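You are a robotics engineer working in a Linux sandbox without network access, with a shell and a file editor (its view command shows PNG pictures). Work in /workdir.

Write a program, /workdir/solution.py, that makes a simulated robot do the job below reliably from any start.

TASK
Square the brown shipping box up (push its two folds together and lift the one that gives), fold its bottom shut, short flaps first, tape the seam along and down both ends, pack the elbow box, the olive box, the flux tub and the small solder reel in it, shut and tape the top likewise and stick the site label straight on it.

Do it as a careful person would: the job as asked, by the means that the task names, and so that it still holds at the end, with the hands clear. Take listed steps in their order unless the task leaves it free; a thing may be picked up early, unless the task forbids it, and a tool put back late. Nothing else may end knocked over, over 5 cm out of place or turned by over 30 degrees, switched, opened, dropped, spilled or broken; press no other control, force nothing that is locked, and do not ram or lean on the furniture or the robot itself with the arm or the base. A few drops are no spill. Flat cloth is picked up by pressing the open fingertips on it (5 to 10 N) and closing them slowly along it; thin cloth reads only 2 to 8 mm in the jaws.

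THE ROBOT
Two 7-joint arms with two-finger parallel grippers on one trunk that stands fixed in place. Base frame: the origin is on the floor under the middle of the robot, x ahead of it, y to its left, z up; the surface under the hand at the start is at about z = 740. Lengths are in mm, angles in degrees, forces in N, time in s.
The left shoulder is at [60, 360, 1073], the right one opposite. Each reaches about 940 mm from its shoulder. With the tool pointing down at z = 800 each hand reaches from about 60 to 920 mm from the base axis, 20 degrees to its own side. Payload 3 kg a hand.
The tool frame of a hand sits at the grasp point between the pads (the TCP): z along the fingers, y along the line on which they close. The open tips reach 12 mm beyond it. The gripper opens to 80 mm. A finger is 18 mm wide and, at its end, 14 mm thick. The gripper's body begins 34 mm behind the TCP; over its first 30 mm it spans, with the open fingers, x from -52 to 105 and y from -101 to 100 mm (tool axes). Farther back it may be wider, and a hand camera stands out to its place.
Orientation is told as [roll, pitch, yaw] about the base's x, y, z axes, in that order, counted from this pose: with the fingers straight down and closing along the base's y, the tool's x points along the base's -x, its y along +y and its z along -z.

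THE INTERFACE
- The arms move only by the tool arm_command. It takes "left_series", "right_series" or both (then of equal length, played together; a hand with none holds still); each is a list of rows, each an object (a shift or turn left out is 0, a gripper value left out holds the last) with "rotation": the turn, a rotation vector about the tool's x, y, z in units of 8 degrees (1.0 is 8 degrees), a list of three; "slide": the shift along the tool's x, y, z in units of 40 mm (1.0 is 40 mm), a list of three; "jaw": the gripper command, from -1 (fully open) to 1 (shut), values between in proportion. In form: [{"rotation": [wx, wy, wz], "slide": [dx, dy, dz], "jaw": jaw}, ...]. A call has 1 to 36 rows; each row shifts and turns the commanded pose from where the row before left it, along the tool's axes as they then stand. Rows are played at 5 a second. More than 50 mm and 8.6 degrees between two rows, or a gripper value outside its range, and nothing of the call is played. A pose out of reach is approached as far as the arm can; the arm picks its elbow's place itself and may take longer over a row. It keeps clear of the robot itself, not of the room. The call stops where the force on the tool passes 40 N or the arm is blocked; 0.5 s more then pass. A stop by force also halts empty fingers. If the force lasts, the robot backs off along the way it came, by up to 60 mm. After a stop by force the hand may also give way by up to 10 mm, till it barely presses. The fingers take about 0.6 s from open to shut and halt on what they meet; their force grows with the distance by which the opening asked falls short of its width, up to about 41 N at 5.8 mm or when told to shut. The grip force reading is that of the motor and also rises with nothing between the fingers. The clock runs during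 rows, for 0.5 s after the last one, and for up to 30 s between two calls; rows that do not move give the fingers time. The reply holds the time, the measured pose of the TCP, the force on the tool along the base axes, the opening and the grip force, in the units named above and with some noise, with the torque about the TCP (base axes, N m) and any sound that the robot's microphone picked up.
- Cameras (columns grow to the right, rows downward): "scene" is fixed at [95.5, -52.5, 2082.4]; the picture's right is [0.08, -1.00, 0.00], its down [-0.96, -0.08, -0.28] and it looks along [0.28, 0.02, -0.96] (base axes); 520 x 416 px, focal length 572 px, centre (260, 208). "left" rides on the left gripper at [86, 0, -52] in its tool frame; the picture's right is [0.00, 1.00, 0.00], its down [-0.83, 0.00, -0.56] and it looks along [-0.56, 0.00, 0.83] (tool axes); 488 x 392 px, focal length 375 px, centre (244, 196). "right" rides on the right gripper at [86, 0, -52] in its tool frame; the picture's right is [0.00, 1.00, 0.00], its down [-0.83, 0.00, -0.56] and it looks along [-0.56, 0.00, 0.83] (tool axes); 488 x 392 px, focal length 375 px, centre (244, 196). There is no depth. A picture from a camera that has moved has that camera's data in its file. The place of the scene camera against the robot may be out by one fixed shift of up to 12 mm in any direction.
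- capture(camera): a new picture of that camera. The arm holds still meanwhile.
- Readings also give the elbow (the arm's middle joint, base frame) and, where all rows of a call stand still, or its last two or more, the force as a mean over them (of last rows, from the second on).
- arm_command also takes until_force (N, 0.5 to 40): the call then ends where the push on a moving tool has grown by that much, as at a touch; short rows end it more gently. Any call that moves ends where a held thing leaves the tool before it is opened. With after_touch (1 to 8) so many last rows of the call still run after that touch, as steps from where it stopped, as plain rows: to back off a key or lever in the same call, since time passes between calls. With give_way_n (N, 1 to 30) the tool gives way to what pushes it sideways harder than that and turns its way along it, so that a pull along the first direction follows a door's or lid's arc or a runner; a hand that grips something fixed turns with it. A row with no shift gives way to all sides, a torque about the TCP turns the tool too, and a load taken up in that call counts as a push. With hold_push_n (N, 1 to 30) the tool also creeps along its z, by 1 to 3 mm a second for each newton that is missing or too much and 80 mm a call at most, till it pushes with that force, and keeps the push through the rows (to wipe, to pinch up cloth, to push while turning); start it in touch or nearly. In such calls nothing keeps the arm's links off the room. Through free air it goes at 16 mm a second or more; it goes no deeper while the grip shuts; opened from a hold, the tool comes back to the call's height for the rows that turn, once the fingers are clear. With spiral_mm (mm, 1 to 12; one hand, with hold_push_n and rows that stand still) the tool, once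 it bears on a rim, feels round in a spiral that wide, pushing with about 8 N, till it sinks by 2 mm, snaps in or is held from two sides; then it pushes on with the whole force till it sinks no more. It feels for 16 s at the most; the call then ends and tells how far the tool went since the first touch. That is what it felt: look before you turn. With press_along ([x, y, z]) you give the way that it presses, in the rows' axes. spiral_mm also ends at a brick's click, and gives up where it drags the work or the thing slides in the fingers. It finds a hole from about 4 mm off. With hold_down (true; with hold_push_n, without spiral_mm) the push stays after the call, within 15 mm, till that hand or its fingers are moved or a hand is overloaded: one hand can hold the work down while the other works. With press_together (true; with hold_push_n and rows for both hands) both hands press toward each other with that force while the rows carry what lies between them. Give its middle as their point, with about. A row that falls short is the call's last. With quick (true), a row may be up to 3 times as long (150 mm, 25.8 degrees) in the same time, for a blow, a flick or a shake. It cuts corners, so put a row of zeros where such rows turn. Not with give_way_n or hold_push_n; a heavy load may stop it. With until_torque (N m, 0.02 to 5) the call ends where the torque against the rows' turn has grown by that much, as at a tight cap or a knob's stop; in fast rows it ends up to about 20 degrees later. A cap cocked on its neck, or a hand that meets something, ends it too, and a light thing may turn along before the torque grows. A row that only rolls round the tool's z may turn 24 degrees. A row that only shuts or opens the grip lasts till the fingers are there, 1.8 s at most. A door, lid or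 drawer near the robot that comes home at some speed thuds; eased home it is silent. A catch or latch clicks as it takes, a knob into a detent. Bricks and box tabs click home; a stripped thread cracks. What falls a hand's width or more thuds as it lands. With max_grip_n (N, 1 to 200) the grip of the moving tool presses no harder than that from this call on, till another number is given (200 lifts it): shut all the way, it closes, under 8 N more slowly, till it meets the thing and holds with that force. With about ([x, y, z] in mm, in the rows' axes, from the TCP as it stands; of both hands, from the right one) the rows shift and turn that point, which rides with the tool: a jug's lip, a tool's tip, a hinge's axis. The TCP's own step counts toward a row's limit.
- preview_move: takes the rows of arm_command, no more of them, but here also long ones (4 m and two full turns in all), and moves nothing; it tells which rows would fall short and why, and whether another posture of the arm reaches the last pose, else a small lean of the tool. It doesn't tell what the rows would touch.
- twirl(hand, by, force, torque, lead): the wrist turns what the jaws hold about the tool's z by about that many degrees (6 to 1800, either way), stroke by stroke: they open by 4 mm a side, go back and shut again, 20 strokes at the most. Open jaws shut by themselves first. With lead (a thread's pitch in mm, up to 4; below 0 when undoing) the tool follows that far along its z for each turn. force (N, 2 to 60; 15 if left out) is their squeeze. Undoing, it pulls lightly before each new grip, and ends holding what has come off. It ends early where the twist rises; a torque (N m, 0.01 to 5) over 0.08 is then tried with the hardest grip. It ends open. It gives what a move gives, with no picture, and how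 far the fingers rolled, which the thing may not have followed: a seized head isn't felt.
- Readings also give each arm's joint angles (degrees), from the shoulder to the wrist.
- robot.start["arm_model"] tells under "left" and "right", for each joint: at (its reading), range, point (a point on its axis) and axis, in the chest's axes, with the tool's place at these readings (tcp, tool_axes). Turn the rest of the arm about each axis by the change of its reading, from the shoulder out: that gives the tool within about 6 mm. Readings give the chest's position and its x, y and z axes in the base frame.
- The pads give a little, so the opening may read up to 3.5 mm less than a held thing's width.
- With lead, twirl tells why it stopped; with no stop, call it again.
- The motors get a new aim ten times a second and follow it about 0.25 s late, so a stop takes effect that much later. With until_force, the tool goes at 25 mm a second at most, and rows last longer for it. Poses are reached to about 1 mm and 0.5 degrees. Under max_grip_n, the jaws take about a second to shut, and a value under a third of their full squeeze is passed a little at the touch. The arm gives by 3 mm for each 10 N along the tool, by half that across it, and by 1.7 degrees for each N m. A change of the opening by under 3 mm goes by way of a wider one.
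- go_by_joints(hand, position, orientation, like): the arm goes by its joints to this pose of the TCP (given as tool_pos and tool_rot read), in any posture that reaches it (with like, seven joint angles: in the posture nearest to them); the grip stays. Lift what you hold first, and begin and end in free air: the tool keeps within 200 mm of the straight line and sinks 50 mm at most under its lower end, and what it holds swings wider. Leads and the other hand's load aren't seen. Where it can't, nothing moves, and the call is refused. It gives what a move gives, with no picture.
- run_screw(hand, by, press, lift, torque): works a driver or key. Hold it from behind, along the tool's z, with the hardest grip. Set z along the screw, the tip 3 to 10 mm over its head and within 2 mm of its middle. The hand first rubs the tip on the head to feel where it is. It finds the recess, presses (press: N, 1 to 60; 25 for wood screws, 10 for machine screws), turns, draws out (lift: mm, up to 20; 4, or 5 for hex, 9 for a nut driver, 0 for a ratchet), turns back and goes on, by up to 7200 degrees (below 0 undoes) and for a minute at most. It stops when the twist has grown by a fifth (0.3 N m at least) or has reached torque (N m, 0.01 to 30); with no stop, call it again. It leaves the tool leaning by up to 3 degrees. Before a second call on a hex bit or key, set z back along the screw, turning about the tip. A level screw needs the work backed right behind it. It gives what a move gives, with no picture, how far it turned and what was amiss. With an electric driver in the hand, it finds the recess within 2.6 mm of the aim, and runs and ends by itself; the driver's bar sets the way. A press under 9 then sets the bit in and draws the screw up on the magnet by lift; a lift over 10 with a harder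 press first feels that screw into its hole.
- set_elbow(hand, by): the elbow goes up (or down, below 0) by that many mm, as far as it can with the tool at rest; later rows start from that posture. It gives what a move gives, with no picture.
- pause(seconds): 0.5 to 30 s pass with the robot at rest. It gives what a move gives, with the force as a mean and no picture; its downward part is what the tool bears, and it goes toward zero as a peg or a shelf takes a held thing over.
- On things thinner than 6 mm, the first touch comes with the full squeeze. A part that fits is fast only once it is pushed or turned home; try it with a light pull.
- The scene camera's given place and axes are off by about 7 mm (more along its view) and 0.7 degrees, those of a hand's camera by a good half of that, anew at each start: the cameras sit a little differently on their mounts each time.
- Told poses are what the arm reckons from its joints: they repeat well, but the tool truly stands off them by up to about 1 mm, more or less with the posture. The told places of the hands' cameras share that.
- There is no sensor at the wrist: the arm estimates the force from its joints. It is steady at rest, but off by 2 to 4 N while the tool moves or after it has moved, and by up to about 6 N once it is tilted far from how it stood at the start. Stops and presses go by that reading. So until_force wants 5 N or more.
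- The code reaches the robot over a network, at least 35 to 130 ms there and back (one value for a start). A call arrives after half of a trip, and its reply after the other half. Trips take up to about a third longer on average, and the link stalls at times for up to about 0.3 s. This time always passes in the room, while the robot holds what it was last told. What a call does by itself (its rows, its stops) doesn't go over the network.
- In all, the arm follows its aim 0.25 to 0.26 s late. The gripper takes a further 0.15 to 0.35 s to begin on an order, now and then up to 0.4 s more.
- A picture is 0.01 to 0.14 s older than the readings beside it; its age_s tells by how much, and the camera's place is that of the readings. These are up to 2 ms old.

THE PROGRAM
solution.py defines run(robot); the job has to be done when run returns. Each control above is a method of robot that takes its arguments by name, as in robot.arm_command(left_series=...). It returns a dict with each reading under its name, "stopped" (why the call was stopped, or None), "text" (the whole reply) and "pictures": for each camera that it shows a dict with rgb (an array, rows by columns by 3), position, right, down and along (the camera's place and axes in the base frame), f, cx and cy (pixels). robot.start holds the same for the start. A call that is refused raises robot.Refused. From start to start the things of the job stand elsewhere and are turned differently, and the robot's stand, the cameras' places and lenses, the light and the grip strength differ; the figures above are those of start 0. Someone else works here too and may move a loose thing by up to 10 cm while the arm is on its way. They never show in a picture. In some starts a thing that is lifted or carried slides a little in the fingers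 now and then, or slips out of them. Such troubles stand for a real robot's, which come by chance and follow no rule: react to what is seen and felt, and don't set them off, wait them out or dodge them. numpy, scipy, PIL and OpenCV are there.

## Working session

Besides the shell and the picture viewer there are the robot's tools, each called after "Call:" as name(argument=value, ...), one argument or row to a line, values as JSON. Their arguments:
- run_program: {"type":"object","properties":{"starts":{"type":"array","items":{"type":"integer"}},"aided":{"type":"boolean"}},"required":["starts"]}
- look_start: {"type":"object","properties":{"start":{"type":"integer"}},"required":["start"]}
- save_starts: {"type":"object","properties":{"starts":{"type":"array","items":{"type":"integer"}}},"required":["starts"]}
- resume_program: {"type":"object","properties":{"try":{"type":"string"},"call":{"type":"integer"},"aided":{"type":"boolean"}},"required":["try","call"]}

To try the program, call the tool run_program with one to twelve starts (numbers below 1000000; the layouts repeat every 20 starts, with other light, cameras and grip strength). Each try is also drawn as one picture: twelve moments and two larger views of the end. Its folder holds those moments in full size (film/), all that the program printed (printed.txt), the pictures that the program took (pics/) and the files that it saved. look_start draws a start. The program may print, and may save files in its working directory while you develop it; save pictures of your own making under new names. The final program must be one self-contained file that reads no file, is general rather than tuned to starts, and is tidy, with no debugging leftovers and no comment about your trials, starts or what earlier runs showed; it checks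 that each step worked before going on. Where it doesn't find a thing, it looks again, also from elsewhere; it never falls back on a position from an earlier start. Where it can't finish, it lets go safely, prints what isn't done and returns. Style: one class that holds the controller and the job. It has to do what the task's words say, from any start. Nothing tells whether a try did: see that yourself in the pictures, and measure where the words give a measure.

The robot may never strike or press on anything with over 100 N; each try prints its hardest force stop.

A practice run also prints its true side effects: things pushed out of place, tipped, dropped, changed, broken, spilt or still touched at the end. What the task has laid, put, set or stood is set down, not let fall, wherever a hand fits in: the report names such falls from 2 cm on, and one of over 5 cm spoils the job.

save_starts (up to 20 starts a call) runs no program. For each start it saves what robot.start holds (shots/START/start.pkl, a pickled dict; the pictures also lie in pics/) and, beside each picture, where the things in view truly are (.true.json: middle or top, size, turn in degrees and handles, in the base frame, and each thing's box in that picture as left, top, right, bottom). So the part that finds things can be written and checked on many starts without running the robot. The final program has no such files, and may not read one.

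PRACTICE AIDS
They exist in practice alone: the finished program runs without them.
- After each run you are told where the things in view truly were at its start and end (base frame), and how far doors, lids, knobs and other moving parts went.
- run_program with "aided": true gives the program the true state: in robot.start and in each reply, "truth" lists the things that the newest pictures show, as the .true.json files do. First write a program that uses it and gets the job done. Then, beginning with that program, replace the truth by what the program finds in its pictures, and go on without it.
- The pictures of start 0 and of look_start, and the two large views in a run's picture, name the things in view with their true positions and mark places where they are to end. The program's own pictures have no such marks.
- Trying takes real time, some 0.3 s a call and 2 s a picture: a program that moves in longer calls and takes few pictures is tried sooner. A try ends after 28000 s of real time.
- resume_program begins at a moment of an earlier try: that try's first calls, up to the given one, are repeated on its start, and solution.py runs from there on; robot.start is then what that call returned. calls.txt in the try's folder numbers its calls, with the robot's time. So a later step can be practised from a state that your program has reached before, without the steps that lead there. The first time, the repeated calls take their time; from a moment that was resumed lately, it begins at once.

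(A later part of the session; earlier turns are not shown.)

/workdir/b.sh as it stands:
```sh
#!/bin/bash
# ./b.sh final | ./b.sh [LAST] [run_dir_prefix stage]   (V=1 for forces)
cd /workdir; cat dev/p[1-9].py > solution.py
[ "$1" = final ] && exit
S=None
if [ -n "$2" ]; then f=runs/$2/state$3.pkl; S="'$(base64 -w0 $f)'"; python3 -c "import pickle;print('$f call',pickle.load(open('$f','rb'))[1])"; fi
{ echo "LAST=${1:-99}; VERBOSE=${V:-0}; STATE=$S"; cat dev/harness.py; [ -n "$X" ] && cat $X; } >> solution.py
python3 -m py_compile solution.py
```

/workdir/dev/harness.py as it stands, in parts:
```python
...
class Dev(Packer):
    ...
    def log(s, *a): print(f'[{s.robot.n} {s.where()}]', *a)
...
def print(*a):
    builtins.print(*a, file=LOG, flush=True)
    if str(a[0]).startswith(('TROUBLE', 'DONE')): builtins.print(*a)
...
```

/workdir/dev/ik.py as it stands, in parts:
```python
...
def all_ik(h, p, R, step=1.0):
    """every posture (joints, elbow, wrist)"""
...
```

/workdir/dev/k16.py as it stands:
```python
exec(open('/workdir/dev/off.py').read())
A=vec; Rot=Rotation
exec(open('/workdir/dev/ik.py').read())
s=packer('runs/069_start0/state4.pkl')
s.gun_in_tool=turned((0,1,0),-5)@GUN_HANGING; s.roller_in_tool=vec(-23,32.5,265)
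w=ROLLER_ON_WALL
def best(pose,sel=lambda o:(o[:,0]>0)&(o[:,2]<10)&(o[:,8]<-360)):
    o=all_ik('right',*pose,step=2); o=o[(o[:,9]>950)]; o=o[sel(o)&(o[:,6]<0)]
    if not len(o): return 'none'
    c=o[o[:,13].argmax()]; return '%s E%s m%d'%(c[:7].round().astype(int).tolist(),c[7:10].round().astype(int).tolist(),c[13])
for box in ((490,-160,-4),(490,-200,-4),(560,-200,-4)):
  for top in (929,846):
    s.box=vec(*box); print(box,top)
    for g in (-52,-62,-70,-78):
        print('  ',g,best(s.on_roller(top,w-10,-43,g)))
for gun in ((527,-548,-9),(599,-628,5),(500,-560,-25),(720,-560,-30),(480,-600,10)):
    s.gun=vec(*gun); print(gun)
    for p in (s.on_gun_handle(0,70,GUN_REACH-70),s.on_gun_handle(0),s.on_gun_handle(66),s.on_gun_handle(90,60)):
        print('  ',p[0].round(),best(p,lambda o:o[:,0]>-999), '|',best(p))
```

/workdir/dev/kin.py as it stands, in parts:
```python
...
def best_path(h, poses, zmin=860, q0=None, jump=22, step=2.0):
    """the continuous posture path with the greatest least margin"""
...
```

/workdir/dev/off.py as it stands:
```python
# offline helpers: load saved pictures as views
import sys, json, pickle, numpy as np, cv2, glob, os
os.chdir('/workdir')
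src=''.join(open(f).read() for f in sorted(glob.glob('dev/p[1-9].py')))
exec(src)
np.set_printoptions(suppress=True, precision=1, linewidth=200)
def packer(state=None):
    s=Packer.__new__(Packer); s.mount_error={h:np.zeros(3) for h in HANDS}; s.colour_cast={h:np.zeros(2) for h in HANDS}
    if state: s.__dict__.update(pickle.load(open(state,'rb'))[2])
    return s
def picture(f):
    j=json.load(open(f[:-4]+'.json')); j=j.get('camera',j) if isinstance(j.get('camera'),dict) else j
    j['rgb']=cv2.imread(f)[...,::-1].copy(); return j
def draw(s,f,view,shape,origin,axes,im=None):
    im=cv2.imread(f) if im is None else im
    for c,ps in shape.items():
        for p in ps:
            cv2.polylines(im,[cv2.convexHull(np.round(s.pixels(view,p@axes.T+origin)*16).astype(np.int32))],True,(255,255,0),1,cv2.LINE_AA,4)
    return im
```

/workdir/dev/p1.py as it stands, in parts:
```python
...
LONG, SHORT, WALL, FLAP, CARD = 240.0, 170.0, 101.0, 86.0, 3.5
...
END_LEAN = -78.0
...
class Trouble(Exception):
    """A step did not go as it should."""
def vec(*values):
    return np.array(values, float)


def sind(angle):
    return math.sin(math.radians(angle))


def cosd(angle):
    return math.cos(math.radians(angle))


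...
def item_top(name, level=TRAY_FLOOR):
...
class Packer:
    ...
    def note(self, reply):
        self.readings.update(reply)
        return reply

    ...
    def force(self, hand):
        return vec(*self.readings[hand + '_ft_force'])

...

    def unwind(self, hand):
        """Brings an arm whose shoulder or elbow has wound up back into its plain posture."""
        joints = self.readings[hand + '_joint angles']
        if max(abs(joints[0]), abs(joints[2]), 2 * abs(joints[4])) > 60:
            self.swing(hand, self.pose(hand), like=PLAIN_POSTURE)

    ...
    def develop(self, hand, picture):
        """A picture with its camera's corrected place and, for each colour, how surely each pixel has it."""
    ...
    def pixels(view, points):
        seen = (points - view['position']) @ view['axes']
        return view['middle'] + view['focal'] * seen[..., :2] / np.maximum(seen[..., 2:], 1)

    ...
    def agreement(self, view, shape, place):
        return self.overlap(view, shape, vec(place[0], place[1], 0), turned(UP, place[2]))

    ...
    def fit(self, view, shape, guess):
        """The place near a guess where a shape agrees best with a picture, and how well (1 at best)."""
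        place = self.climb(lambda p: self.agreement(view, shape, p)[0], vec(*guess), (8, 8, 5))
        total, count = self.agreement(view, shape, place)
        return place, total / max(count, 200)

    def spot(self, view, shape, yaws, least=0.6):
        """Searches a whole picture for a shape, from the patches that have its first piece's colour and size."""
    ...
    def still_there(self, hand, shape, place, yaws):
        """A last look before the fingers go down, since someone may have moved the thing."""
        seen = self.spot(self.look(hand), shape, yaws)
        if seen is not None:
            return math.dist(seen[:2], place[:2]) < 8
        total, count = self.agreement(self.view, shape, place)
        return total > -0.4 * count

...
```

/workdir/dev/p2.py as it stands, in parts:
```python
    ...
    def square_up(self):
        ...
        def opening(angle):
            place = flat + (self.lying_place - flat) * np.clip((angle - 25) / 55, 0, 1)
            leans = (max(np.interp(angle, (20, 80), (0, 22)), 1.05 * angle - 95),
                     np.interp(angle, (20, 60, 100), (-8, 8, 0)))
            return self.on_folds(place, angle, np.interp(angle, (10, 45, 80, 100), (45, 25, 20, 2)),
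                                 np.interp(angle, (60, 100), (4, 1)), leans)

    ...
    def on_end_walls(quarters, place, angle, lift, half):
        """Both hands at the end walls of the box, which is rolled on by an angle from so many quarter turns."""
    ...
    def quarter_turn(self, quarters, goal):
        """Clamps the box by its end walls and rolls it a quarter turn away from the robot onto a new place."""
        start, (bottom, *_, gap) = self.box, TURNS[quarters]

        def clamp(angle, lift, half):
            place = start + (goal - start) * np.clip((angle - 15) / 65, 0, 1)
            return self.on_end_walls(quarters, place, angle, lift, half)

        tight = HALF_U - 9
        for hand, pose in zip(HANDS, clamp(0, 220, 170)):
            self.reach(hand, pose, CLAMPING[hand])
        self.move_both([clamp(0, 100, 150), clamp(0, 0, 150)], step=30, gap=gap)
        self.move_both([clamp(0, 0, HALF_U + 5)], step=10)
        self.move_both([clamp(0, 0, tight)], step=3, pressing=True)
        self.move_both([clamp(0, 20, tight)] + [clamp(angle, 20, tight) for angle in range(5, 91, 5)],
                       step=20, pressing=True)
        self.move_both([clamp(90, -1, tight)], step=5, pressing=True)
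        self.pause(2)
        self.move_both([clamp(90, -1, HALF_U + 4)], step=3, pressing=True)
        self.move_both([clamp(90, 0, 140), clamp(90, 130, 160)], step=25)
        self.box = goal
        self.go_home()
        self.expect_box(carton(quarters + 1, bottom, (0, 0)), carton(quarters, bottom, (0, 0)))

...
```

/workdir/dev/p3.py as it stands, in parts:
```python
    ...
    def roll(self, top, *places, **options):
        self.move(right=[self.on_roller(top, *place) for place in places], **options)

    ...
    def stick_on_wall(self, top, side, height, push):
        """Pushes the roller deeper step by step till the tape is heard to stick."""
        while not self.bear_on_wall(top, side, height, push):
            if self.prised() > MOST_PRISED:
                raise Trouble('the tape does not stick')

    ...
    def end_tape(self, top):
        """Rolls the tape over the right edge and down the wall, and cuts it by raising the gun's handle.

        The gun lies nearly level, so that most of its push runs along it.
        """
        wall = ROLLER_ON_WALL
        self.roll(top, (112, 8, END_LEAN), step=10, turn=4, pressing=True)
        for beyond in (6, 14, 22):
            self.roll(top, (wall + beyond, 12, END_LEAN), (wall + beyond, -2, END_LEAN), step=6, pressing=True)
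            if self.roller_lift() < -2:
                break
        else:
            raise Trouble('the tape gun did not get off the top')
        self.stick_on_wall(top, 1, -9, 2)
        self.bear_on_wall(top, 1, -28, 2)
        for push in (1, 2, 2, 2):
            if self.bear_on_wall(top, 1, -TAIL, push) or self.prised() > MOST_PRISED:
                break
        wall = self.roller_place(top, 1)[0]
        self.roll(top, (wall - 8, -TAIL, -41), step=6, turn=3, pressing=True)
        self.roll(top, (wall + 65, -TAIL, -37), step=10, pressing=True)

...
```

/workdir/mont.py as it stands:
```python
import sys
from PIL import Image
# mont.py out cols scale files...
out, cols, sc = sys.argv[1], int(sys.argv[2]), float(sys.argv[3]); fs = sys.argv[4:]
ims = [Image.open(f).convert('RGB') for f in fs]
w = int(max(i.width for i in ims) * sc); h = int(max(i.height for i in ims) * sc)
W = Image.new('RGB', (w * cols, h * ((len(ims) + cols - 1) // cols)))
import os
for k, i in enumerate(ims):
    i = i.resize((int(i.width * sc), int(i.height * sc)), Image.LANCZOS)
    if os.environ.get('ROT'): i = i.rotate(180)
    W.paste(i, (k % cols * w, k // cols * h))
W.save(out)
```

View /workdir/runs/085_start3/film.png

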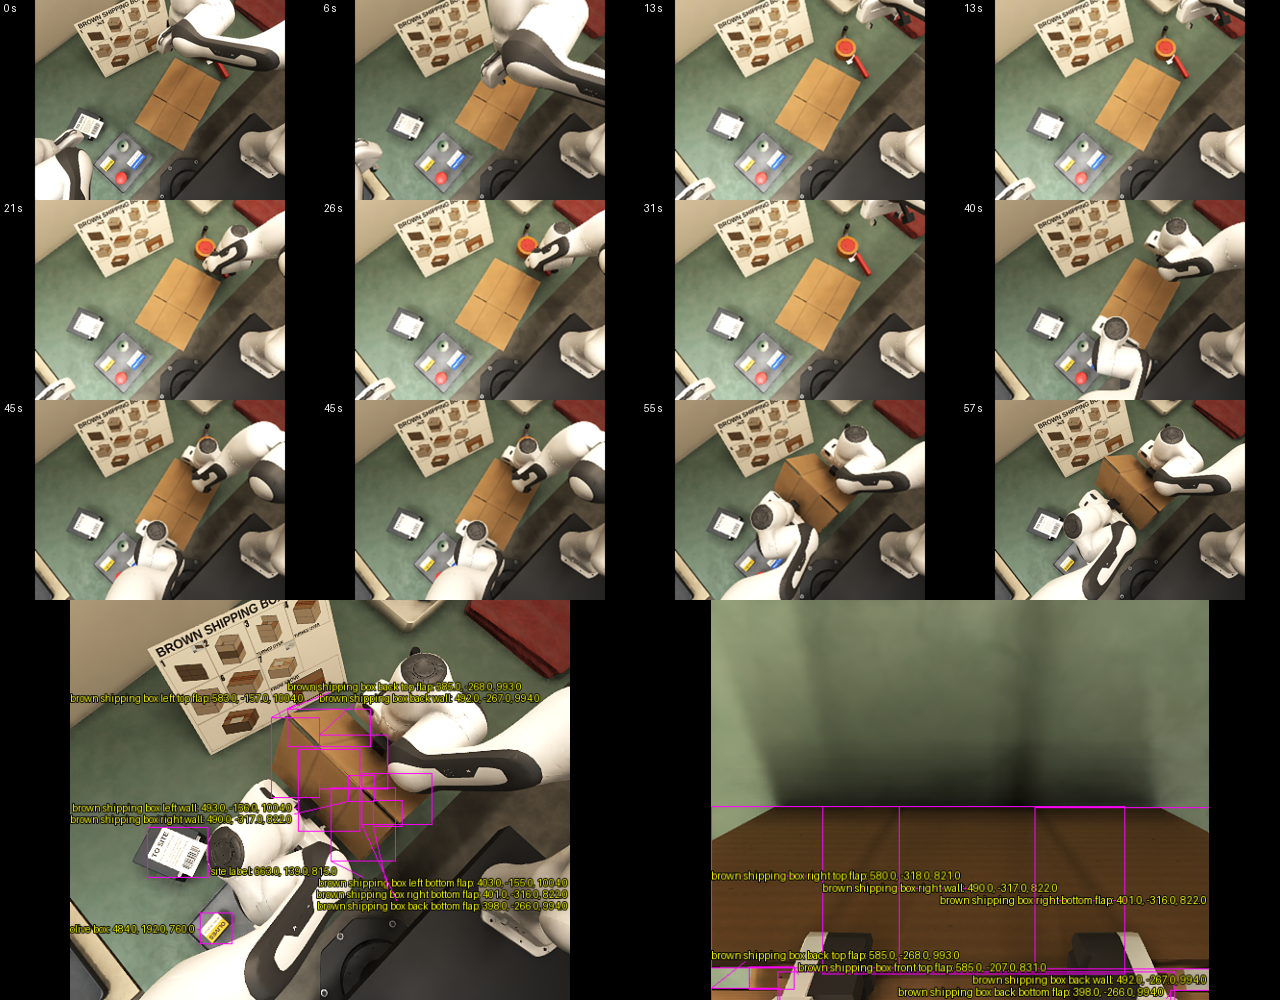

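```bash
cd /workdir; python3 - <<'E'
import re
p='dev/p3.py'; s=open(p).read()
old=s[s.index("        for beyond in (6, 14, 22):"):s.index("        self.stick_on_wall(top, 1, -9, 2)")]
new='''        on_top = self.force('right')[2]
        for beyond in (11, 22):
            self.roll(top, (wall + beyond, 12, END_LEAN), (wall + beyond, -2, END_LEAN), step=6, pressing=True)
            if self.force('right')[2] < on_top:
                break
        else:
            raise Trouble('the tape gun did not get off the top')
'''
s=s.replace(old,new); open(p,'w').write(s)
p='dev/p2.py'; s=open(p).read()
s=s.replace('''            place = flat + (self.lying_place - flat) * np.clip((angle - 25) / 55, 0, 1)
''','''            place = flat + (self.lying_place - flat) * np.clip((angle - 25) / 55, 0, 1)
            # Once the lower crease is near the table it has to stay in one place, or it would jam there.
            diagonal = math.hypot(LONG + SHORT * cosd(angle), SHORT * sind(angle))
            place[1] -= np.clip((angle - 40) / 50, 0, 1) * (80 - (LONG ** 2 - SHORT ** 2) / diagonal / 2)
''')
open(p,'w').write(s)
E
grep -l MOVED runs/*/log.txt; for s in 0 6 19; do sed -n '/== 7/,$p' runs/073_start$s/log.txt | cut -c1-260; done; cat dev/kin.py | head -80; cat dev/k19.py
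```

```text
runs/073_start1/log.txt
== 7 turn it upright (call 120)
[121 swing:1182] swing left [-18. -33.  22. 137.  12.  74.  -3.] [-64.  36. 103. 139. 114.  34. -70.]
[122 swing:1182] swing right [-13. -22.  26. 118.   7.  96.  -8.] [-27.  -5. -10. 141.  70. 107. -49.]
[126 quarter_turn:679] LIMIT left [-17.7  78.6  73.1  84.9 142.2 -33.8 -52. ]
[130 quarter_turn:684] left hand out of reach, approached as far as the arm can: row 5 (row 5: joint 5, 6 at its end (1 is at the shoulder); short by 10.0 mm and 0.0 degrees)
[130 quarter_turn:684] LIMIT left [-21.5  66.7  67.5  89.  163.6 -33.3 -64.3]
[130 quarter_turn:684] [550 -15 911] [-22  67  68  89 164 -33 -64] [ 370  400 1169] [ 550 -349  922] [ -6  13  -8 130  56  68  38] [ 209 -388 1363]
TROUBLE turn it upright a pose was out of reach ['turn_upright:697', 'quarter_turn:684', 'move_both:268']
== 7 turn it upright (call 134)
[135 swing:1182] swing left [-18. -32.  22. 136.  12.  75.  -2.] [-58.  34. 100. 136. 118.  34. -72.]
[136 swing:1182] swing right [ -9. -21.  21. 119.   6.  96.  -6.] [-28.  -3. -13. 138.  67. 110. -50.]
[140 quarter_turn:679] LIMIT left [-21.1  78.2  73.3  87.6 142.6 -33.9 -52.9]
[144 quarter_turn:684] left hand out of reach, approached as far as the arm can: row 5 (row 5: joint 5, 6 at its end (1 is at the shoulder); short by 22.0 mm and 0.0 degrees)
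[144 quarter_turn:684] LIMIT left [-24.6  67.7  68.   91.4 162.5 -32.6 -65.7]
[144 quarter_turn:684] [550   5 900] [-25  68  68  91 162 -33 -66] [ 368  417 1164] [ 550 -329  921] [ -4  12  -7 131  58  66  40] [ 207 -382 1364]
TROUBLE turn it upright a pose was out of reach ['turn_upright:697', 'quarter_turn:684', 'move_both:268']
== 7 turn it upright (call 140)
[141 swing:1182] swing left [-18. -32.  22. 136.  12.  75.  -2.] [-58.  34. 101. 137. 119.  33. -73.]
[142 swing:1182] swing right [-14. -22.  25. 119.   7.  96.  -8.] [-30.  -2. -11. 138.  67. 110. -50.]
[146 quarter_turn:679] LIMIT left [-18.8  78.5  73.3  85.9 141.8 -33.8 -51.3]
[150 quarter_turn:684] left hand out of reach, approached as far as the arm can: row 5 (row 5: joint 5, 6 at its end (1 is at the shoulder); short by 10.0 mm and 0.0 degrees)
[150 quarter_turn:684] LIMIT left [-23.1  66.4  67.9  90.6 164.  -32.4 -65.3]
[150 quarter_turn:684] [549  -8 911] [-23  66  68  91 164 -32 -65] [ 368  408 1171] [ 550 -344  920] [ -9  13  -4 130  56  67  39] [ 208 -390 1362]
TROUBLE turn it upright a pose was out of reach ['turn_upright:697', 'quarter_turn:684', 'move_both:268']
import pickle, sys
sys.path.insert(0, '/workdir/dev')
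from base import *
ST = pickle.load(open('/workdir/shots/0/start.pkl', 'rb'))
def rod(a, t):
    K = np.array([[0, -a[2], a[1]], [a[2], 0, -a[0]], [-a[1], a[0], 0]]); return np.eye(3) + math.sin(t) * K + (1 - math.cos(t)) * K @ K
class Arm:
    def __init__(s, h):
        m = ST['arm_model'][h]; s.at = np.array(m['at']); s.rng = np.array(m['range'])
        s.P = np.array(m['point']) + A(0, 0, 1073); s.Ax = np.array([unit(a) for a in m['axis']])
        s.tcp = np.array(m['tcp']) + A(0, 0, 1073); s.R = np.array(m['tool_axes']).T
    def fk(s, q):
        R = np.eye(3); t = np.zeros(3); P = []; Ax = []
        for i in range(7):
            p = R @ s.P[i] + t; a = R @ s.Ax[i]; P.append(p); Ax.append(a)
            Ri = rod(a, math.radians(q[i] - s.at[i])); R = Ri @ R; t = Ri @ (t - p) + p
        return R @ s.tcp + t, R @ s.R, np.array(P), np.array(Ax)
    def margin(s, q): return np.minimum(q - s.rng[:, 0], s.rng[:, 1] - q)
    def ik(s, p, R, q, it=40, null=1.0):
        q = q.copy()
        for k in range(it):
            pt, Rt, P, Ax = s.fk(q)
            e = np.r_[(p - pt) / 300, Rot.from_matrix(R @ Rt.T).as_rotvec()]
            J = np.vstack([np.cross(Ax, pt - P).T / 300, Ax.T])
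            Ji = J.T @ np.linalg.inv(J @ J.T + 1e-3 * np.eye(6))
            lo = q - s.rng[:, 0]; hi = s.rng[:, 1] - q
            g = np.exp(-lo / 12) - np.exp(-hi / 12)
            dq = Ji @ e + (np.eye(7) - Ji @ J) @ g * 0.15 * null * (k < it - 4)
            dq *= min(1, 0.3 / (abs(dq).max() + 1e-9))
            q = np.clip(q + np.degrees(dq), s.rng[:, 0] + 1, s.rng[:, 1] - 1)
        pt, Rt, P, Ax = s.fk(q)
        return q, np.linalg.norm(p - pt) + 5 * ang(R, Rt), P
    def track(s, poses, q, it=10):
        out = []
        for p, R in poses:
            q, e, P = s.ik(p, R, q, it); out.append((q, e, P))
        return out
def dense(ws, step=40, turn=10):
    out = [ws[0]]
    for (p0, R0_), (p1, R1) in zip(ws, ws[1:]):
        n = max(1, math.ceil(np.linalg.norm(p1 - p0) / step), math.ceil(ang(R0_, R1) / turn)); rv = Rot.from_matrix(R0_.T @ R1).as_rotvec()
        out += [(p0 + (p1 - p0) * i / n, R0_ @ Rot.from_rotvec(rv * i / n).as_matrix()) for i in range(1, n + 1)]
    return out
LO = A(-164, -99, -164, 6, -164, -33, -209); HI = A(164, 99, 164, 174, 164, 179, 119)
def _rz(t):
    c, s, o = np.cos(t), np.sin(t), np.zeros_like(t); return np.stack([c, -s, o, s, c, o, o, o, o + 1], -1).reshape(-1, 3, 3)
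def _ry(t):
    c, s, o = np.cos(t), np.sin(t), np.zeros_like(t); return np.stack([c, o, s, o, o + 1, o, -s, o, c], -1).reshape(-1, 3, 3)
def all_ik(h, p, R, step=1.0):
    """every posture (joints, elbow, wrist)"""
    if h == 'left':
        M = np.diag([1, -1, 1.0]); p = M @ p; R = M @ R @ M
    S = A(60, -360, 1073); q7 = np.radians(np.arange(LO[6], HI[6], step))
    R6 = R @ _rz(-q7); W = p - 207 * R[:, 2] + 88 * R6[:, :, 0]; w = W - S
    a, b = math.hypot(316, 82.5), math.hypot(384, 82.5)
    cg = ((w ** 2).sum(1) - a * a - b * b) / (2 * a * b); ok = abs(cg) < 1
    q4 = np.arccos(np.clip(cg, -1, 1)) + math.atan2(82.5, 316) + math.atan2(82.5, 384)
    w4 = _ry(-q4) @ A(82.5, 0, 316) + A(-82.5, 0, 384); w6 = np.einsum('nji,nj->ni', R6, w)
    s5 = -w6[:, 1] / w4[:, 0]; ok &= abs(s5) <= 1; s5 = np.clip(s5, -1, 1); out = []
    for q5 in (np.arcsin(s5), (2 * np.pi - np.arcsin(s5)) % (2 * np.pi) - np.pi):
        q6 = np.arctan2(np.cos(q5) * w4[:, 0], w4[:, 2]) - np.arctan2(w6[:, 0], w6[:, 2]); q6 = (q6 + 1.5) % (2 * np.pi) - 1.5
        R3 = R6 @ _ry(-q6) @ _rz(-q5) @ _ry(-q4); E = S + R3 @ A(82.5, 0, 316)
        for sg in (1, -1):
            q2 = sg * np.arccos(np.clip(R3[:, 2, 2], -1, 1)); q1 = np.arctan2(sg * R3[:, 1, 2], sg * R3[:, 0, 2]); q3 = np.arctan2(sg * R3[:, 2, 1], -sg * R3[:, 2, 0])
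            out.append(np.c_[np.degrees(np.c_[q1, q2, q3, q4, q5, q6, q7]), E, W][ok])
    o = np.vstack(out); m = np.minimum(o[:, :7] - LO, HI - o[:, :7]).min(1)
    o = np.c_[o, m][m > 0]
    if h == 'left': o[:, [8, 11]] *= -1
    return o
def best_path(h, poses, zmin=860, q0=None, jump=22, step=2.0):
    """the continuous posture path with the greatest least margin"""
    prev = None; hist = []
    for k, (p, R) in enumerate(poses):
        o = all_ik(h, p, R, step); o = o[(o[:, 9] > zmin + 20) & (o[:, 12] > zmin)]
        if k == 0 and q0 is not None: o = o[abs(o[:, 3:7] - q0[3:7]).max(1) < 40]
        if not len(o): return -k - 100, None
        sc = o[:, 13]; arg = None
        if prev is not None:
            near = (abs(o[:, None, 3:7] - prev[None, :, 3:7]).max(2) < jump) & (np.linalg.norm(o[:, None, 7:10] - prev[None, :, 7:10], axis=2) < 90)
            M = np.where(near, ps[None], -1); arg = M.argmax(1); sc = np.minimum(sc, M.max(1))
exec(open('/workdir/dev/k16.py').read().split('for box')[0])
for box in ((490,-160,-4),(490,-200,-4),(490,-200,3),(560,-200,-4)):
  for top in (929,846):
    s.box=vec(*box); print(box,top)
    for g,d,h in ((-80,10,-36),(-84,10,-36),(-80,-40,70)):
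        print('  ',g,d,h,best(s.on_roller(top,w+d,h,g)))
```

```bash
cd /workdir; cat dev/k16.py; sed -n 80,100p dev/kin.py; cat > dev/k20.py <<'E'
exec(open('/workdir/dev/k16.py').read().split('for box')[0])
for q,start,goal in ((3,(490,-160,0),(490,-160,0)),(3,(490,-240,0),(490,-160,0)),(3,(490,-130,0),(490,-200,0)),(3,(560,-240,0),(560,-160,0)),(1,(490,-240,0),(490,-160,0)),(2,(490,-160,0),(490,-240,0))):
    start=vec(*start);goal=vec(*goal)
    def clamp(angle,lift,half):
        place=start+(goal-start)*np.clip((angle-15)/65,0,1); return s.on_end_walls(q,place,angle,lift,half)
    P=[clamp(0,220,170),clamp(0,160,160),clamp(0,100,150),clamp(0,50,150),clamp(0,0,150)]+[clamp(a,20,115) for a in range(0,91,10)]+[clamp(90,0,140),clamp(90,65,150),clamp(90,130,160)]
    for i,h in enumerate(('left','right')):
        m,path=best_path(h,[p[i] for p in P])
        print(q,start,goal,h,round(m,1))
        if path is not None and h=='left':
            for k in (0,4,10,14,17): print('     ',np.round(path[k][:10]).astype(int),round(path[k][13]))
E
python3 dev/k20.py; grep -A8 '== 7' runs/073_start1/log.txt | cut -c1-200;  grep -B3 -A3 MOVED runs/073_start1/log.txt | cut -c1-200
```

```text
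exec(open('/workdir/dev/off.py').read())
A=vec; Rot=Rotation
exec(open('/workdir/dev/ik.py').read())
s=packer('runs/069_start0/state4.pkl')
s.gun_in_tool=turned((0,1,0),-5)@GUN_HANGING; s.roller_in_tool=vec(-23,32.5,265)
w=ROLLER_ON_WALL
def best(pose,sel=lambda o:(o[:,0]>0)&(o[:,2]<10)&(o[:,8]<-360)):
    o=all_ik('right',*pose,step=2); o=o[(o[:,9]>950)]; o=o[sel(o)&(o[:,6]<0)]
    if not len(o): return 'none'
    c=o[o[:,13].argmax()]; return '%s E%s m%d'%(c[:7].round().astype(int).tolist(),c[7:10].round().astype(int).tolist(),c[13])
for box in ((490,-160,-4),(490,-200,-4),(560,-200,-4)):
  for top in (929,846):
    s.box=vec(*box); print(box,top)
    for g in (-52,-62,-70,-78):
        print('  ',g,best(s.on_roller(top,w-10,-43,g)))
for gun in ((527,-548,-9),(599,-628,5),(500,-560,-25),(720,-560,-30),(480,-600,10)):
    s.gun=vec(*gun); print(gun)
    for p in (s.on_gun_handle(0,70,GUN_REACH-70),s.on_gun_handle(0),s.on_gun_handle(66),s.on_gun_handle(90,60)):
        print('  ',p[0].round(),best(p,lambda o:o[:,0]>-999), '|',best(p))
            M = np.where(near, ps[None], -1); arg = M.argmax(1); sc = np.minimum(sc, M.max(1))
            if sc.max() < 0: return -k, None
        prev, ps = o, sc; hist.append((o, arg))
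    i = ps.argmax(); best = ps[i]; qs = []
    for o, arg in hist[::-1]:
        qs.append(o[i]); i = arg[i] if arg is not None else 0
    return best, np.array(qs[::-1])
3 [ 490. -160.    0.] [ 490. -160.    0.] left 31.6
      [ -66   67  106  142  103    9  -77  249  585 1215] 32
      [ -46   63   68  137  102   34  -97  320  521 1187] 36
      [ -23   31   59  129  124   29  -33  271  374 1322] 40
      [  23   29   10  118   87   37   45  263  259 1308] 56
      [  26   13    1  125   77   45   57  194  292 1363] 49
3 [ 490. -160.    0.] [ 490. -160.    0.] right 25.3
3 [ 490. -240.    0.] [ 490. -160.    0.] left 30.4
      [ -52   56  100  133  121   16  -89  282  509 1260] 41
      [ -27   56   61  130  116   43  -99  345  425 1218] 43
      [ -13   31   53  125  128   29  -33  274  342 1319] 36
      [  23   29   10  118   87   37   45  263  259 1308] 56
      [  26   13    1  125   77   45   57  194  292 1363] 49
3 [ 490. -240.    0.] [ 490. -160.    0.] right 29.5
3 [ 490. -130.    0.] [ 490. -200.    0.] left 26.6
      [ -76   59  108  147   96   19  -65  199  590 1258] 27
      [ -50   59   66  140   99   38  -93  303  530 1209] 34
      [ -18   29   55  129  125   31  -31  264  357 1328] 39
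      [   9   36   30  114   79   26   49  292  280 1288] 59
      [  33   15   -2  122   79   43   59  199  272 1355] 52
3 [ 490. -130.    0.] [ 490. -200.    0.] right 23.9
3 [ 560. -240.    0.] [ 560. -160.    0.] left 42.1
      [ -48   47   92  126  105   24  -69  276  474 1290] 48
      [ -16   48   48  121  112   50  -85  338  374 1244] 51
      [  -5   34   42  115  116   29  -21  291  324 1301] 48
      [  19   37   11  106   76   39   53  296  263 1276] 62
      [  52   25  -32  112   82   58   59  217  231 1329] 60
3 [ 560. -240.    0.] [ 560. -160.    0.] right 40.8
1 [ 490. -240.    0.] [ 490. -160.    0.] left 13.2
      [ -15  -11   56  136  134   38  -21   66  291 1392] 30
      [ -12   38   51  129  147   41  -75  304  348 1289] 17
      [ -24   36   68  123   85   16   31  285  378 1309] 49
      [  28   29   -3  115   84   66   73  259  259 1311] 46
      [  60   19  -44  120   84   80   81  188  251 1353] 38
1 [ 490. -240.    0.] [ 490. -160.    0.] right 26.5
2 [ 490. -160.    0.] [ 490. -240.    0.] left 17.0
      [ -90   32  130  145  134   17  -47  124  479 1370] 29
      [ -33   33   63  145  142   44  -75  269  410 1319] 22
      [ -26   30   72  129  101   17   21  258  368 1333] 45
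      [   5   35   34  114   78   45   75  293  294 1292] 44
      [  38   15   -8  121   84   64   83  192  271 1358] 36
2 [ 490. -160.    0.] [ 490. -240.    0.] right 13.1
== 7 turn it upright (call 130)
[131 swing:1182] swing left [-17. -32.  21. 136.  11.  75.  -2.] [-54.  35.  95. 132. 112.  33. -68.]
[132 swing:1182] swing right [ -9. -15.  20. 114.   4.  96.  -4.] [-36.   0.  -2. 135.  70. 109. -49.]
[143] found box [ 518.2 -158.1    0. ] true [520.0, -162.0, 748.0] -89.0 btf=1 bw=88 lw=92 rw=92
== 8 spread its flaps (call 143)
[150] found box [ 516.6 -157.3    1.2] true [517.0, -161.0, 748.0] -88.0 btf=-21 bw=88 ftf=-22 lw=92 rw=92
== 9 pack the elbow box (call 151)
[153] found elbow box [623.3 253.3 277.3] true [623.0, 253.0, 764.0] -83.0 
[161 pack:1049] STOP stopped in row 15 (left hand): touch [ 542.8 -156.4  774.6] [ 450.4 -500.4 1149.6]
[185 pack:1049] STOP stopped in row 16 (left hand): touch [ 550.3 -156.4  813.7] [ 450.4 -500.3 1149.6]
== 12 pack the small solder reel (call 187)
[189] found small solder reel [532.7 246.9  -0.2] true [533.0, 248.0, 759.0] -83.0 
[191 still_there:1195] MOVED
[193] found small solder reel [533.2 246.4   2.5] true [533.0, 248.0, 759.0] -83.0 
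[195 still_there:1195] MOVED
[197] found small solder reel [533.6 246.1   5.3] true [533.0, 248.0, 759.0] -83.0 
[199 still_there:1195] MOVED
[205 pack:1049] STOP stopped in row 15 (left hand): touch [ 487.9 -158.3  795.8] [ 450.5 -500.4 1149.6]
== 13 fold its top shut (call 207)
[210] found box [ 517.6 -157.9    1.1] true [518.0, -161.0, 748.0] -88.0 btf=-22 bw=88 ftf=-22 lw=92 rw=92
```

```bash
cd /workdir; cat > dev/k21.py <<'E'
exec(open('/workdir/dev/k16.py').read().split('for box')[0])
start=vec(490,-160,0);goal=vec(490,-160,0)
def clamp(angle,lift,half):
    place=start+(goal-start)*np.clip((angle-15)/65,0,1); return s.on_end_walls(3,place,angle,lift,half)
for a in (0,20,40,60,90):
    o=all_ik('left',*clamp(a,20,115)[0],step=6)
    o=o[(o[:,1]>0)&(o[:,9]>1100)&(o[:,4]>0)]
    o=o[np.argsort(o[:,9])]
    print(a)
    for r in o[::max(1,len(o)//9)]: print('   ',r[:10].round().astype(int),round(r[13]))
E
python3 dev/k21.py
```

```text
0
    [ -47   81   76  133  105   17 -107  333  536 1106] 18
    [ -43   67   72  135  108   30 -101  333  509 1174] 32
    [ 100   52  -64  145  158  106  -47   83   79 1237] 6
    [ -37   52   65  136  112   43  -95  321  462 1241] 38
    [  95   45  -60  144  152  103  -53  109  102 1267] 12
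    [ -26   38   54  137  116   56  -89  299  401 1292] 37
    [  87   38  -54  143  145   99  -59  137  132 1294] 19
    [  76   30  -44  142  139   93  -65  168  170 1316] 25
    [  -6   27   35  139  122   68  -83  269  335 1323] 35
    [  56   24  -25  141  133   86  -71  201  217 1331] 31
    [  25   22    5  140  127   78  -77  235  272 1335] 34
20
    [ -46   80   80  128  129   11 -107  336  530 1113] 19
    [ -46   75   79  130  126   14 -101  335  525 1137] 24
    [ -45   70   78  131  124   18  -95  332  516 1165] 29
    [ -43   63   76  132  123   24  -89  327  502 1197] 36
    [ 110   59  -72  145  163   97  -17   35   67 1215] 1
    [ -41   55   73  134  122   30  -83  318  480 1233] 40
    [ 107   51  -71  145  157   94  -23   57   85 1250] 7
    [ -38   46   69  135  123   37  -77  305  451 1270] 39
    [ 103   43  -68  144  152   91  -29   82  110 1282] 12
    [ -32   37   63  136  124   45  -71  285  412 1303] 38
    [  96   35  -63  143  147   86  -35  109  140 1310] 17
    [ -21   27   52  138  126   53  -65  261  367 1330] 36
    [  86   27  -54  142  142   81  -41  138  177 1332] 22
    [  68   20  -36  141  137   75  -47  169  220 1347] 27
    [   0   20   31  139  129   61  -59  232  317 1347] 35
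    [  35   17   -4  140  133   68  -53  201  267 1353] 31
40
    [ -43   79   78  120  161    3 -119  344  515 1116] 3
    [ -42   75   78  121  153    5 -107  343  510 1137] 11
    [ -42   71   79  123  145    7  -95  340  503 1161] 19
    [ -42   68   78  124  141    9  -89  338  498 1175] 23
    [ -40   61   77  126  134   13  -77  330  484 1208] 30
    [ -39   57   76  127  132   16  -71  324  474 1228] 32
    [ -38   52   74  128  130   20  -65  316  460 1250] 34
    [ 105   44  -72  140  146   79   -5   72  110 1283] 18
    [ 100   35  -67  139  142   74  -11   99  142 1313] 22
    [  90   26  -57  138  138   68  -17  129  179 1336] 26
    [  72   19  -39  137  134   62  -23  160  221 1351] 30
    [  39   15   -6  136  132   55  -29  191  265 1357] 32
60
    [ -39   83   85  134   45  -25   19  356  494 1106] 8
    [ -39   77   80  136   30  -22   37  353  492 1132] 11
    [ -39   74   77  138   18  -21   49  351  490 1145] 12
    [ -38   69   72  139    1  -21   67  349  484 1161] 12
    [ -34   66   75  113  150   -3  -77  350  462 1184] 14
    [ -34   63   75  115  141   -2  -65  346  458 1197] 23
    [ -33   57   74  119  128    2  -47  336  446 1225] 35
    [ -31   51   72  121  121    7  -35  323  429 1254] 40
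    [ -26   40   65  124  117   17  -23  298  394 1294] 47
    [  81   26  -49  131  126   57    7  151  184 1333] 38
    [  19   19   16  128  120   39   -5  221  282 1346] 44
90
    [ -21   78   73   88  144  -32  -53  382  396 1116] 1
    [ -19   75   69   87  152  -31  -59  381  392 1124] 2
    [ -18   73   66   86  159  -31  -65  380  387 1132] 2
    [  97   75  -76  122  130   94   61  104   43 1138] 24
    [ -30   60   62  126    2    5   97  350  441 1200] 22
    [  92   61  -69  120  120   83   55  129   68 1201] 38
    [ -29   58   63  126   10    5   91  348  434 1207] 28
    [ -28   57   62  125   18    5   85  346  427 1215] 34
    [ -26   55   62  125   26    6   79  344  419 1223] 39
    [ -25   53   61  124   33    7   73  341  410 1232] 40
    [ -23   51   60  123   42    9   67  337  399 1242] 42
    [ -20   48   58  122   50   11   61  331  385 1253] 44
    [  79   44  -53  119  108   67   49  172  123 1267] 55
    [ -16   44   53  120   60   15   55  322  365 1268] 48
    [  -6   37   42  119   72   22   49  304  330 1288] 55
```

```bash
cd /workdir; python3 - <<'E'
p='dev/p2.py'; s=open(p).read()
s=s.replace('''step=30, gap=gap)
''','''step=30, gap=gap)
        self.raise_elbow('left', 1310)
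''')
open(p,'w').write(s)
p='dev/p1.py'; s=open(p).read()
s=s.replace('''    def unwind(self, hand):''','''    def raise_elbow(self, hand, height):
        missing = height - self.readings[hand + '_elbow'][2]
        if missing > 20:
            self.note(self.robot.set_elbow(hand=hand, by=missing))

    def unwind(self, hand):''')
open(p,'w').write(s)
E
ls runs/073_start1/pics | grep png | tail -22 | tr '\n' ' '; cat dev/off.py; sed -n '185,200p' runs/073_start1/calls.txt | cut -c1-100
```

```text
204_left.png 215_left.png 217_left.png 228_left.png 231_left.png 233_left.png 235_left.png 237_left.png 239_left.png 251_right.png 268_right.png 270_right.png 272_right.png 283_right.png 319_left.png 321_right.png 326_right.png 331_left.png 346_right.png 358_right.png 360_right.png 368_right.png # offline helpers: load saved pictures as views
import sys, json, pickle, numpy as np, cv2, glob, os
os.chdir('/workdir')
src=''.join(open(f).read() for f in sorted(glob.glob('dev/p[1-9].py')))
exec(src)
np.set_printoptions(suppress=True, precision=1, linewidth=200)
def packer(state=None):
    s=Packer.__new__(Packer); s.mount_error={h:np.zeros(3) for h in HANDS}; s.colour_cast={h:np.zeros(2) for h in HANDS}
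    if state: s.__dict__.update(pickle.load(open(state,'rb'))[2])
    return s
def picture(f):
    j=json.load(open(f[:-4]+'.json')); j=j.get('camera',j) if isinstance(j.get('camera'),dict) else j
    j['rgb']=cv2.imread(f)[...,::-1].copy(); return j
def draw(s,f,view,shape,origin,axes,im=None):
    im=cv2.imread(f) if im is None else im
    for c,ps in shape.items():
        for p in ps:
            cv2.polylines(im,[cv2.convexHull(np.round(s.pixels(view,p@axes.T+origin)*16).astype(np.int32))],True,(255,255,0),1,cv2.LINE_AA,4)
    return im
185 480.3 s arm_command
186 481.8 s arm_command
187 483.5 s arm_command
188 487.6 s arm_command
189 487.7 s capture
190 491.5 s arm_command
191 491.6 s capture
192 496.0 s arm_command
193 496.1 s capture
194 499.9 s arm_command
195 500.0 s capture
196 504.4 s arm_command
197 504.4 s capture
198 508.3 s arm_command
199 508.3 s capture
200 509.9 s arm_command
```

```bash
cd /workdir; ls runs/073_start1/pics | grep png | tr '\n' ' ' | cut -c1-900; python3 mont.py v/a.png 4 0.65 runs/073_start1/pics/{202,204,215,217,228,231,233,235}_left.png 2>&1 | tail -1
```

```text
000_left.png 000_right.png 000_scene.png 002_left.png 003_right.png 006_left.png 007_right.png 009_left.png 010_right.png 014_right.png 017_right.png 027_right.png 030_right.png 049_right.png 067_right.png 086_right.png 088_right.png 090_right.png 102_right.png 142_left.png 145_right.png 148_right.png 163_right.png 177_right.png 185_right.png 189_left.png 191_left.png 202_left.png 204_left.png 215_left.png 217_left.png 228_left.png 231_left.png 233_left.png 235_left.png 237_left.png 239_left.png 251_right.png 268_right.png 270_right.png 272_right.png 283_right.png 319_left.png 321_right.png 326_right.png 331_left.png 346_right.png 358_right.png 360_right.png 368_right.png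 
```

View /workdir/v/a.png

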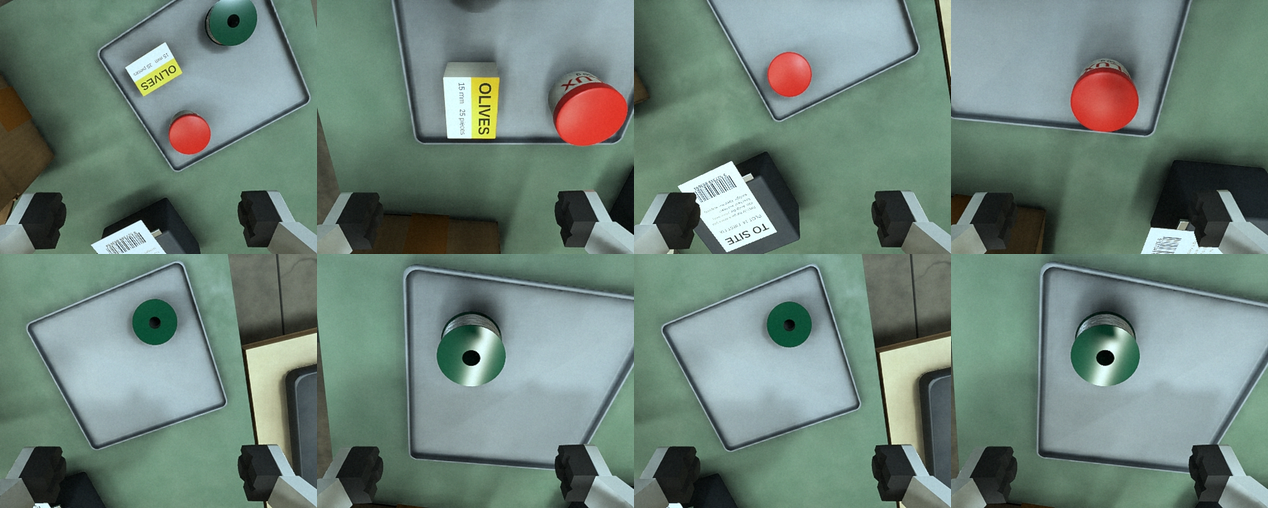

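```bash
cd /workdir; cat > dev/t2.py <<'E'
exec(open('/workdir/dev/off.py').read())
s=packer('runs/073_start1/state12.pkl')
for n in (228,231,235):
    f=f'runs/073_start1/pics/{n}_left.png'; pic=picture(f); view=s.develop('left',pic)
    sh=item_top('small solder reel'); pl=vec(533,247,0)
    print(n,s.spot(view,sh,[0]),s.fit(view,sh,pl),s.agreement(view,sh,pl))
    rgb = cv2.GaussianBlur(pic['rgb'], (0, 0), 0.8).astype(np.float32) + 4
    red = np.log(rgb[..., 0] / rgb[..., 1]) - s.colour_cast['left'][0]
    c=s.pixels(view,vec(533,247,774)).astype(int)
    if n==231:
        print((red[c[1]-55:c[1]+56:10,c[0]-55:c[0]+56:10]*100).astype(int)); print(rgb[c[1]-55:c[1]+56:10,c[0]-55:c[0]+56:10,1].astype(int))
E
python3 dev/t2.py
```

```text
228 [532.7 246.9  -0.2] (array([533. , 247. ,   4.8]), 0.9396734511461237) (3684.007356217131, 3935)
231 [530.  255.3   3.2] (array([530. , 255.3,  -2.5]), 0.6558774143040152) (4291.6347573604435, 7772)
[[  -2   -2  -77   -6   -1    0    1    3    4  -21   -2   -2]
 [  -2   -5   -5  -31 -100 -166  -74   -1    1    5    0    0]
 [  -1  -25  -98  -86  -86  -69  -43   -2    0   -1  -13   -1]
 [  -1  -88  -94  -79  -62  -28   -7    0    0   -6  -22   -1]
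 [   0  -94  -89  -69  -49  -18   -1    0   -1  -15  -40   -2]
 [  -8  -97  -87  -66  -37  -80  -29   -1   -5  -24  -51   -2]
 [  -2  -99  -89  -63  -33  -98  -73    0   -9  -32  -65   -2]
 [  -1 -103  -82  -57  -28   -4    0   -1  -16  -46  -74    0]
 [  -1   -7  -79  -52  -23   -3    0   -4  -24  -53   -1   -2]
 [   0   -1   -3  -44  -15   -3   -1   -9  -34   -1    0   -1]
 [  -1    0    0    0   -1   -1   -1    0    0   -1   -2   -1]
 [   0   -1    0    0    0    0    0   -1    0   -2   -2   -1]]
[[148 121  46 100  89  91 116 100 103  50 110 159]
 [151 118 158  84  70  59  66 187 104  96 113 159]
 [147  58  84  82  77  74  78 189 253 206  91 156]
 [148  87  89  89  92 109 155 234 244 182 119 165]
 [150  89  90  96 108 138 213 258 230 162 123 176]
 [150  92  91 102 114  15   9 257 209 142 116 178]
 [163  91  93 103 108  18  14 249 183 130 108 188]
 [162  91  97 109 137 203 256 230 158 119 104 191]
 [165 154  97 112 150 220 255 203 136 111 190 193]
 [165 164 169 117 166 241 249 178 123 188 191 196]
 [164 168 169 171 167 186 178 161 173 185 190 189]
 [163 164 164 167 166 168 165 167 171 176 177 178]]
235 [530.4 255.3   2.4] (array([530.4, 255.2,   3.8]), 0.7139473992680414) (4837.198661217932, 7815)
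```

```bash
cd /workdir; sed -i 's/return math.dist(seen\[:2\], place\[:2\]) < 8/return math.dist(seen[:2], place[:2]) < 12/' dev/p1.py; ./b.sh
```

```text
(no output)
```

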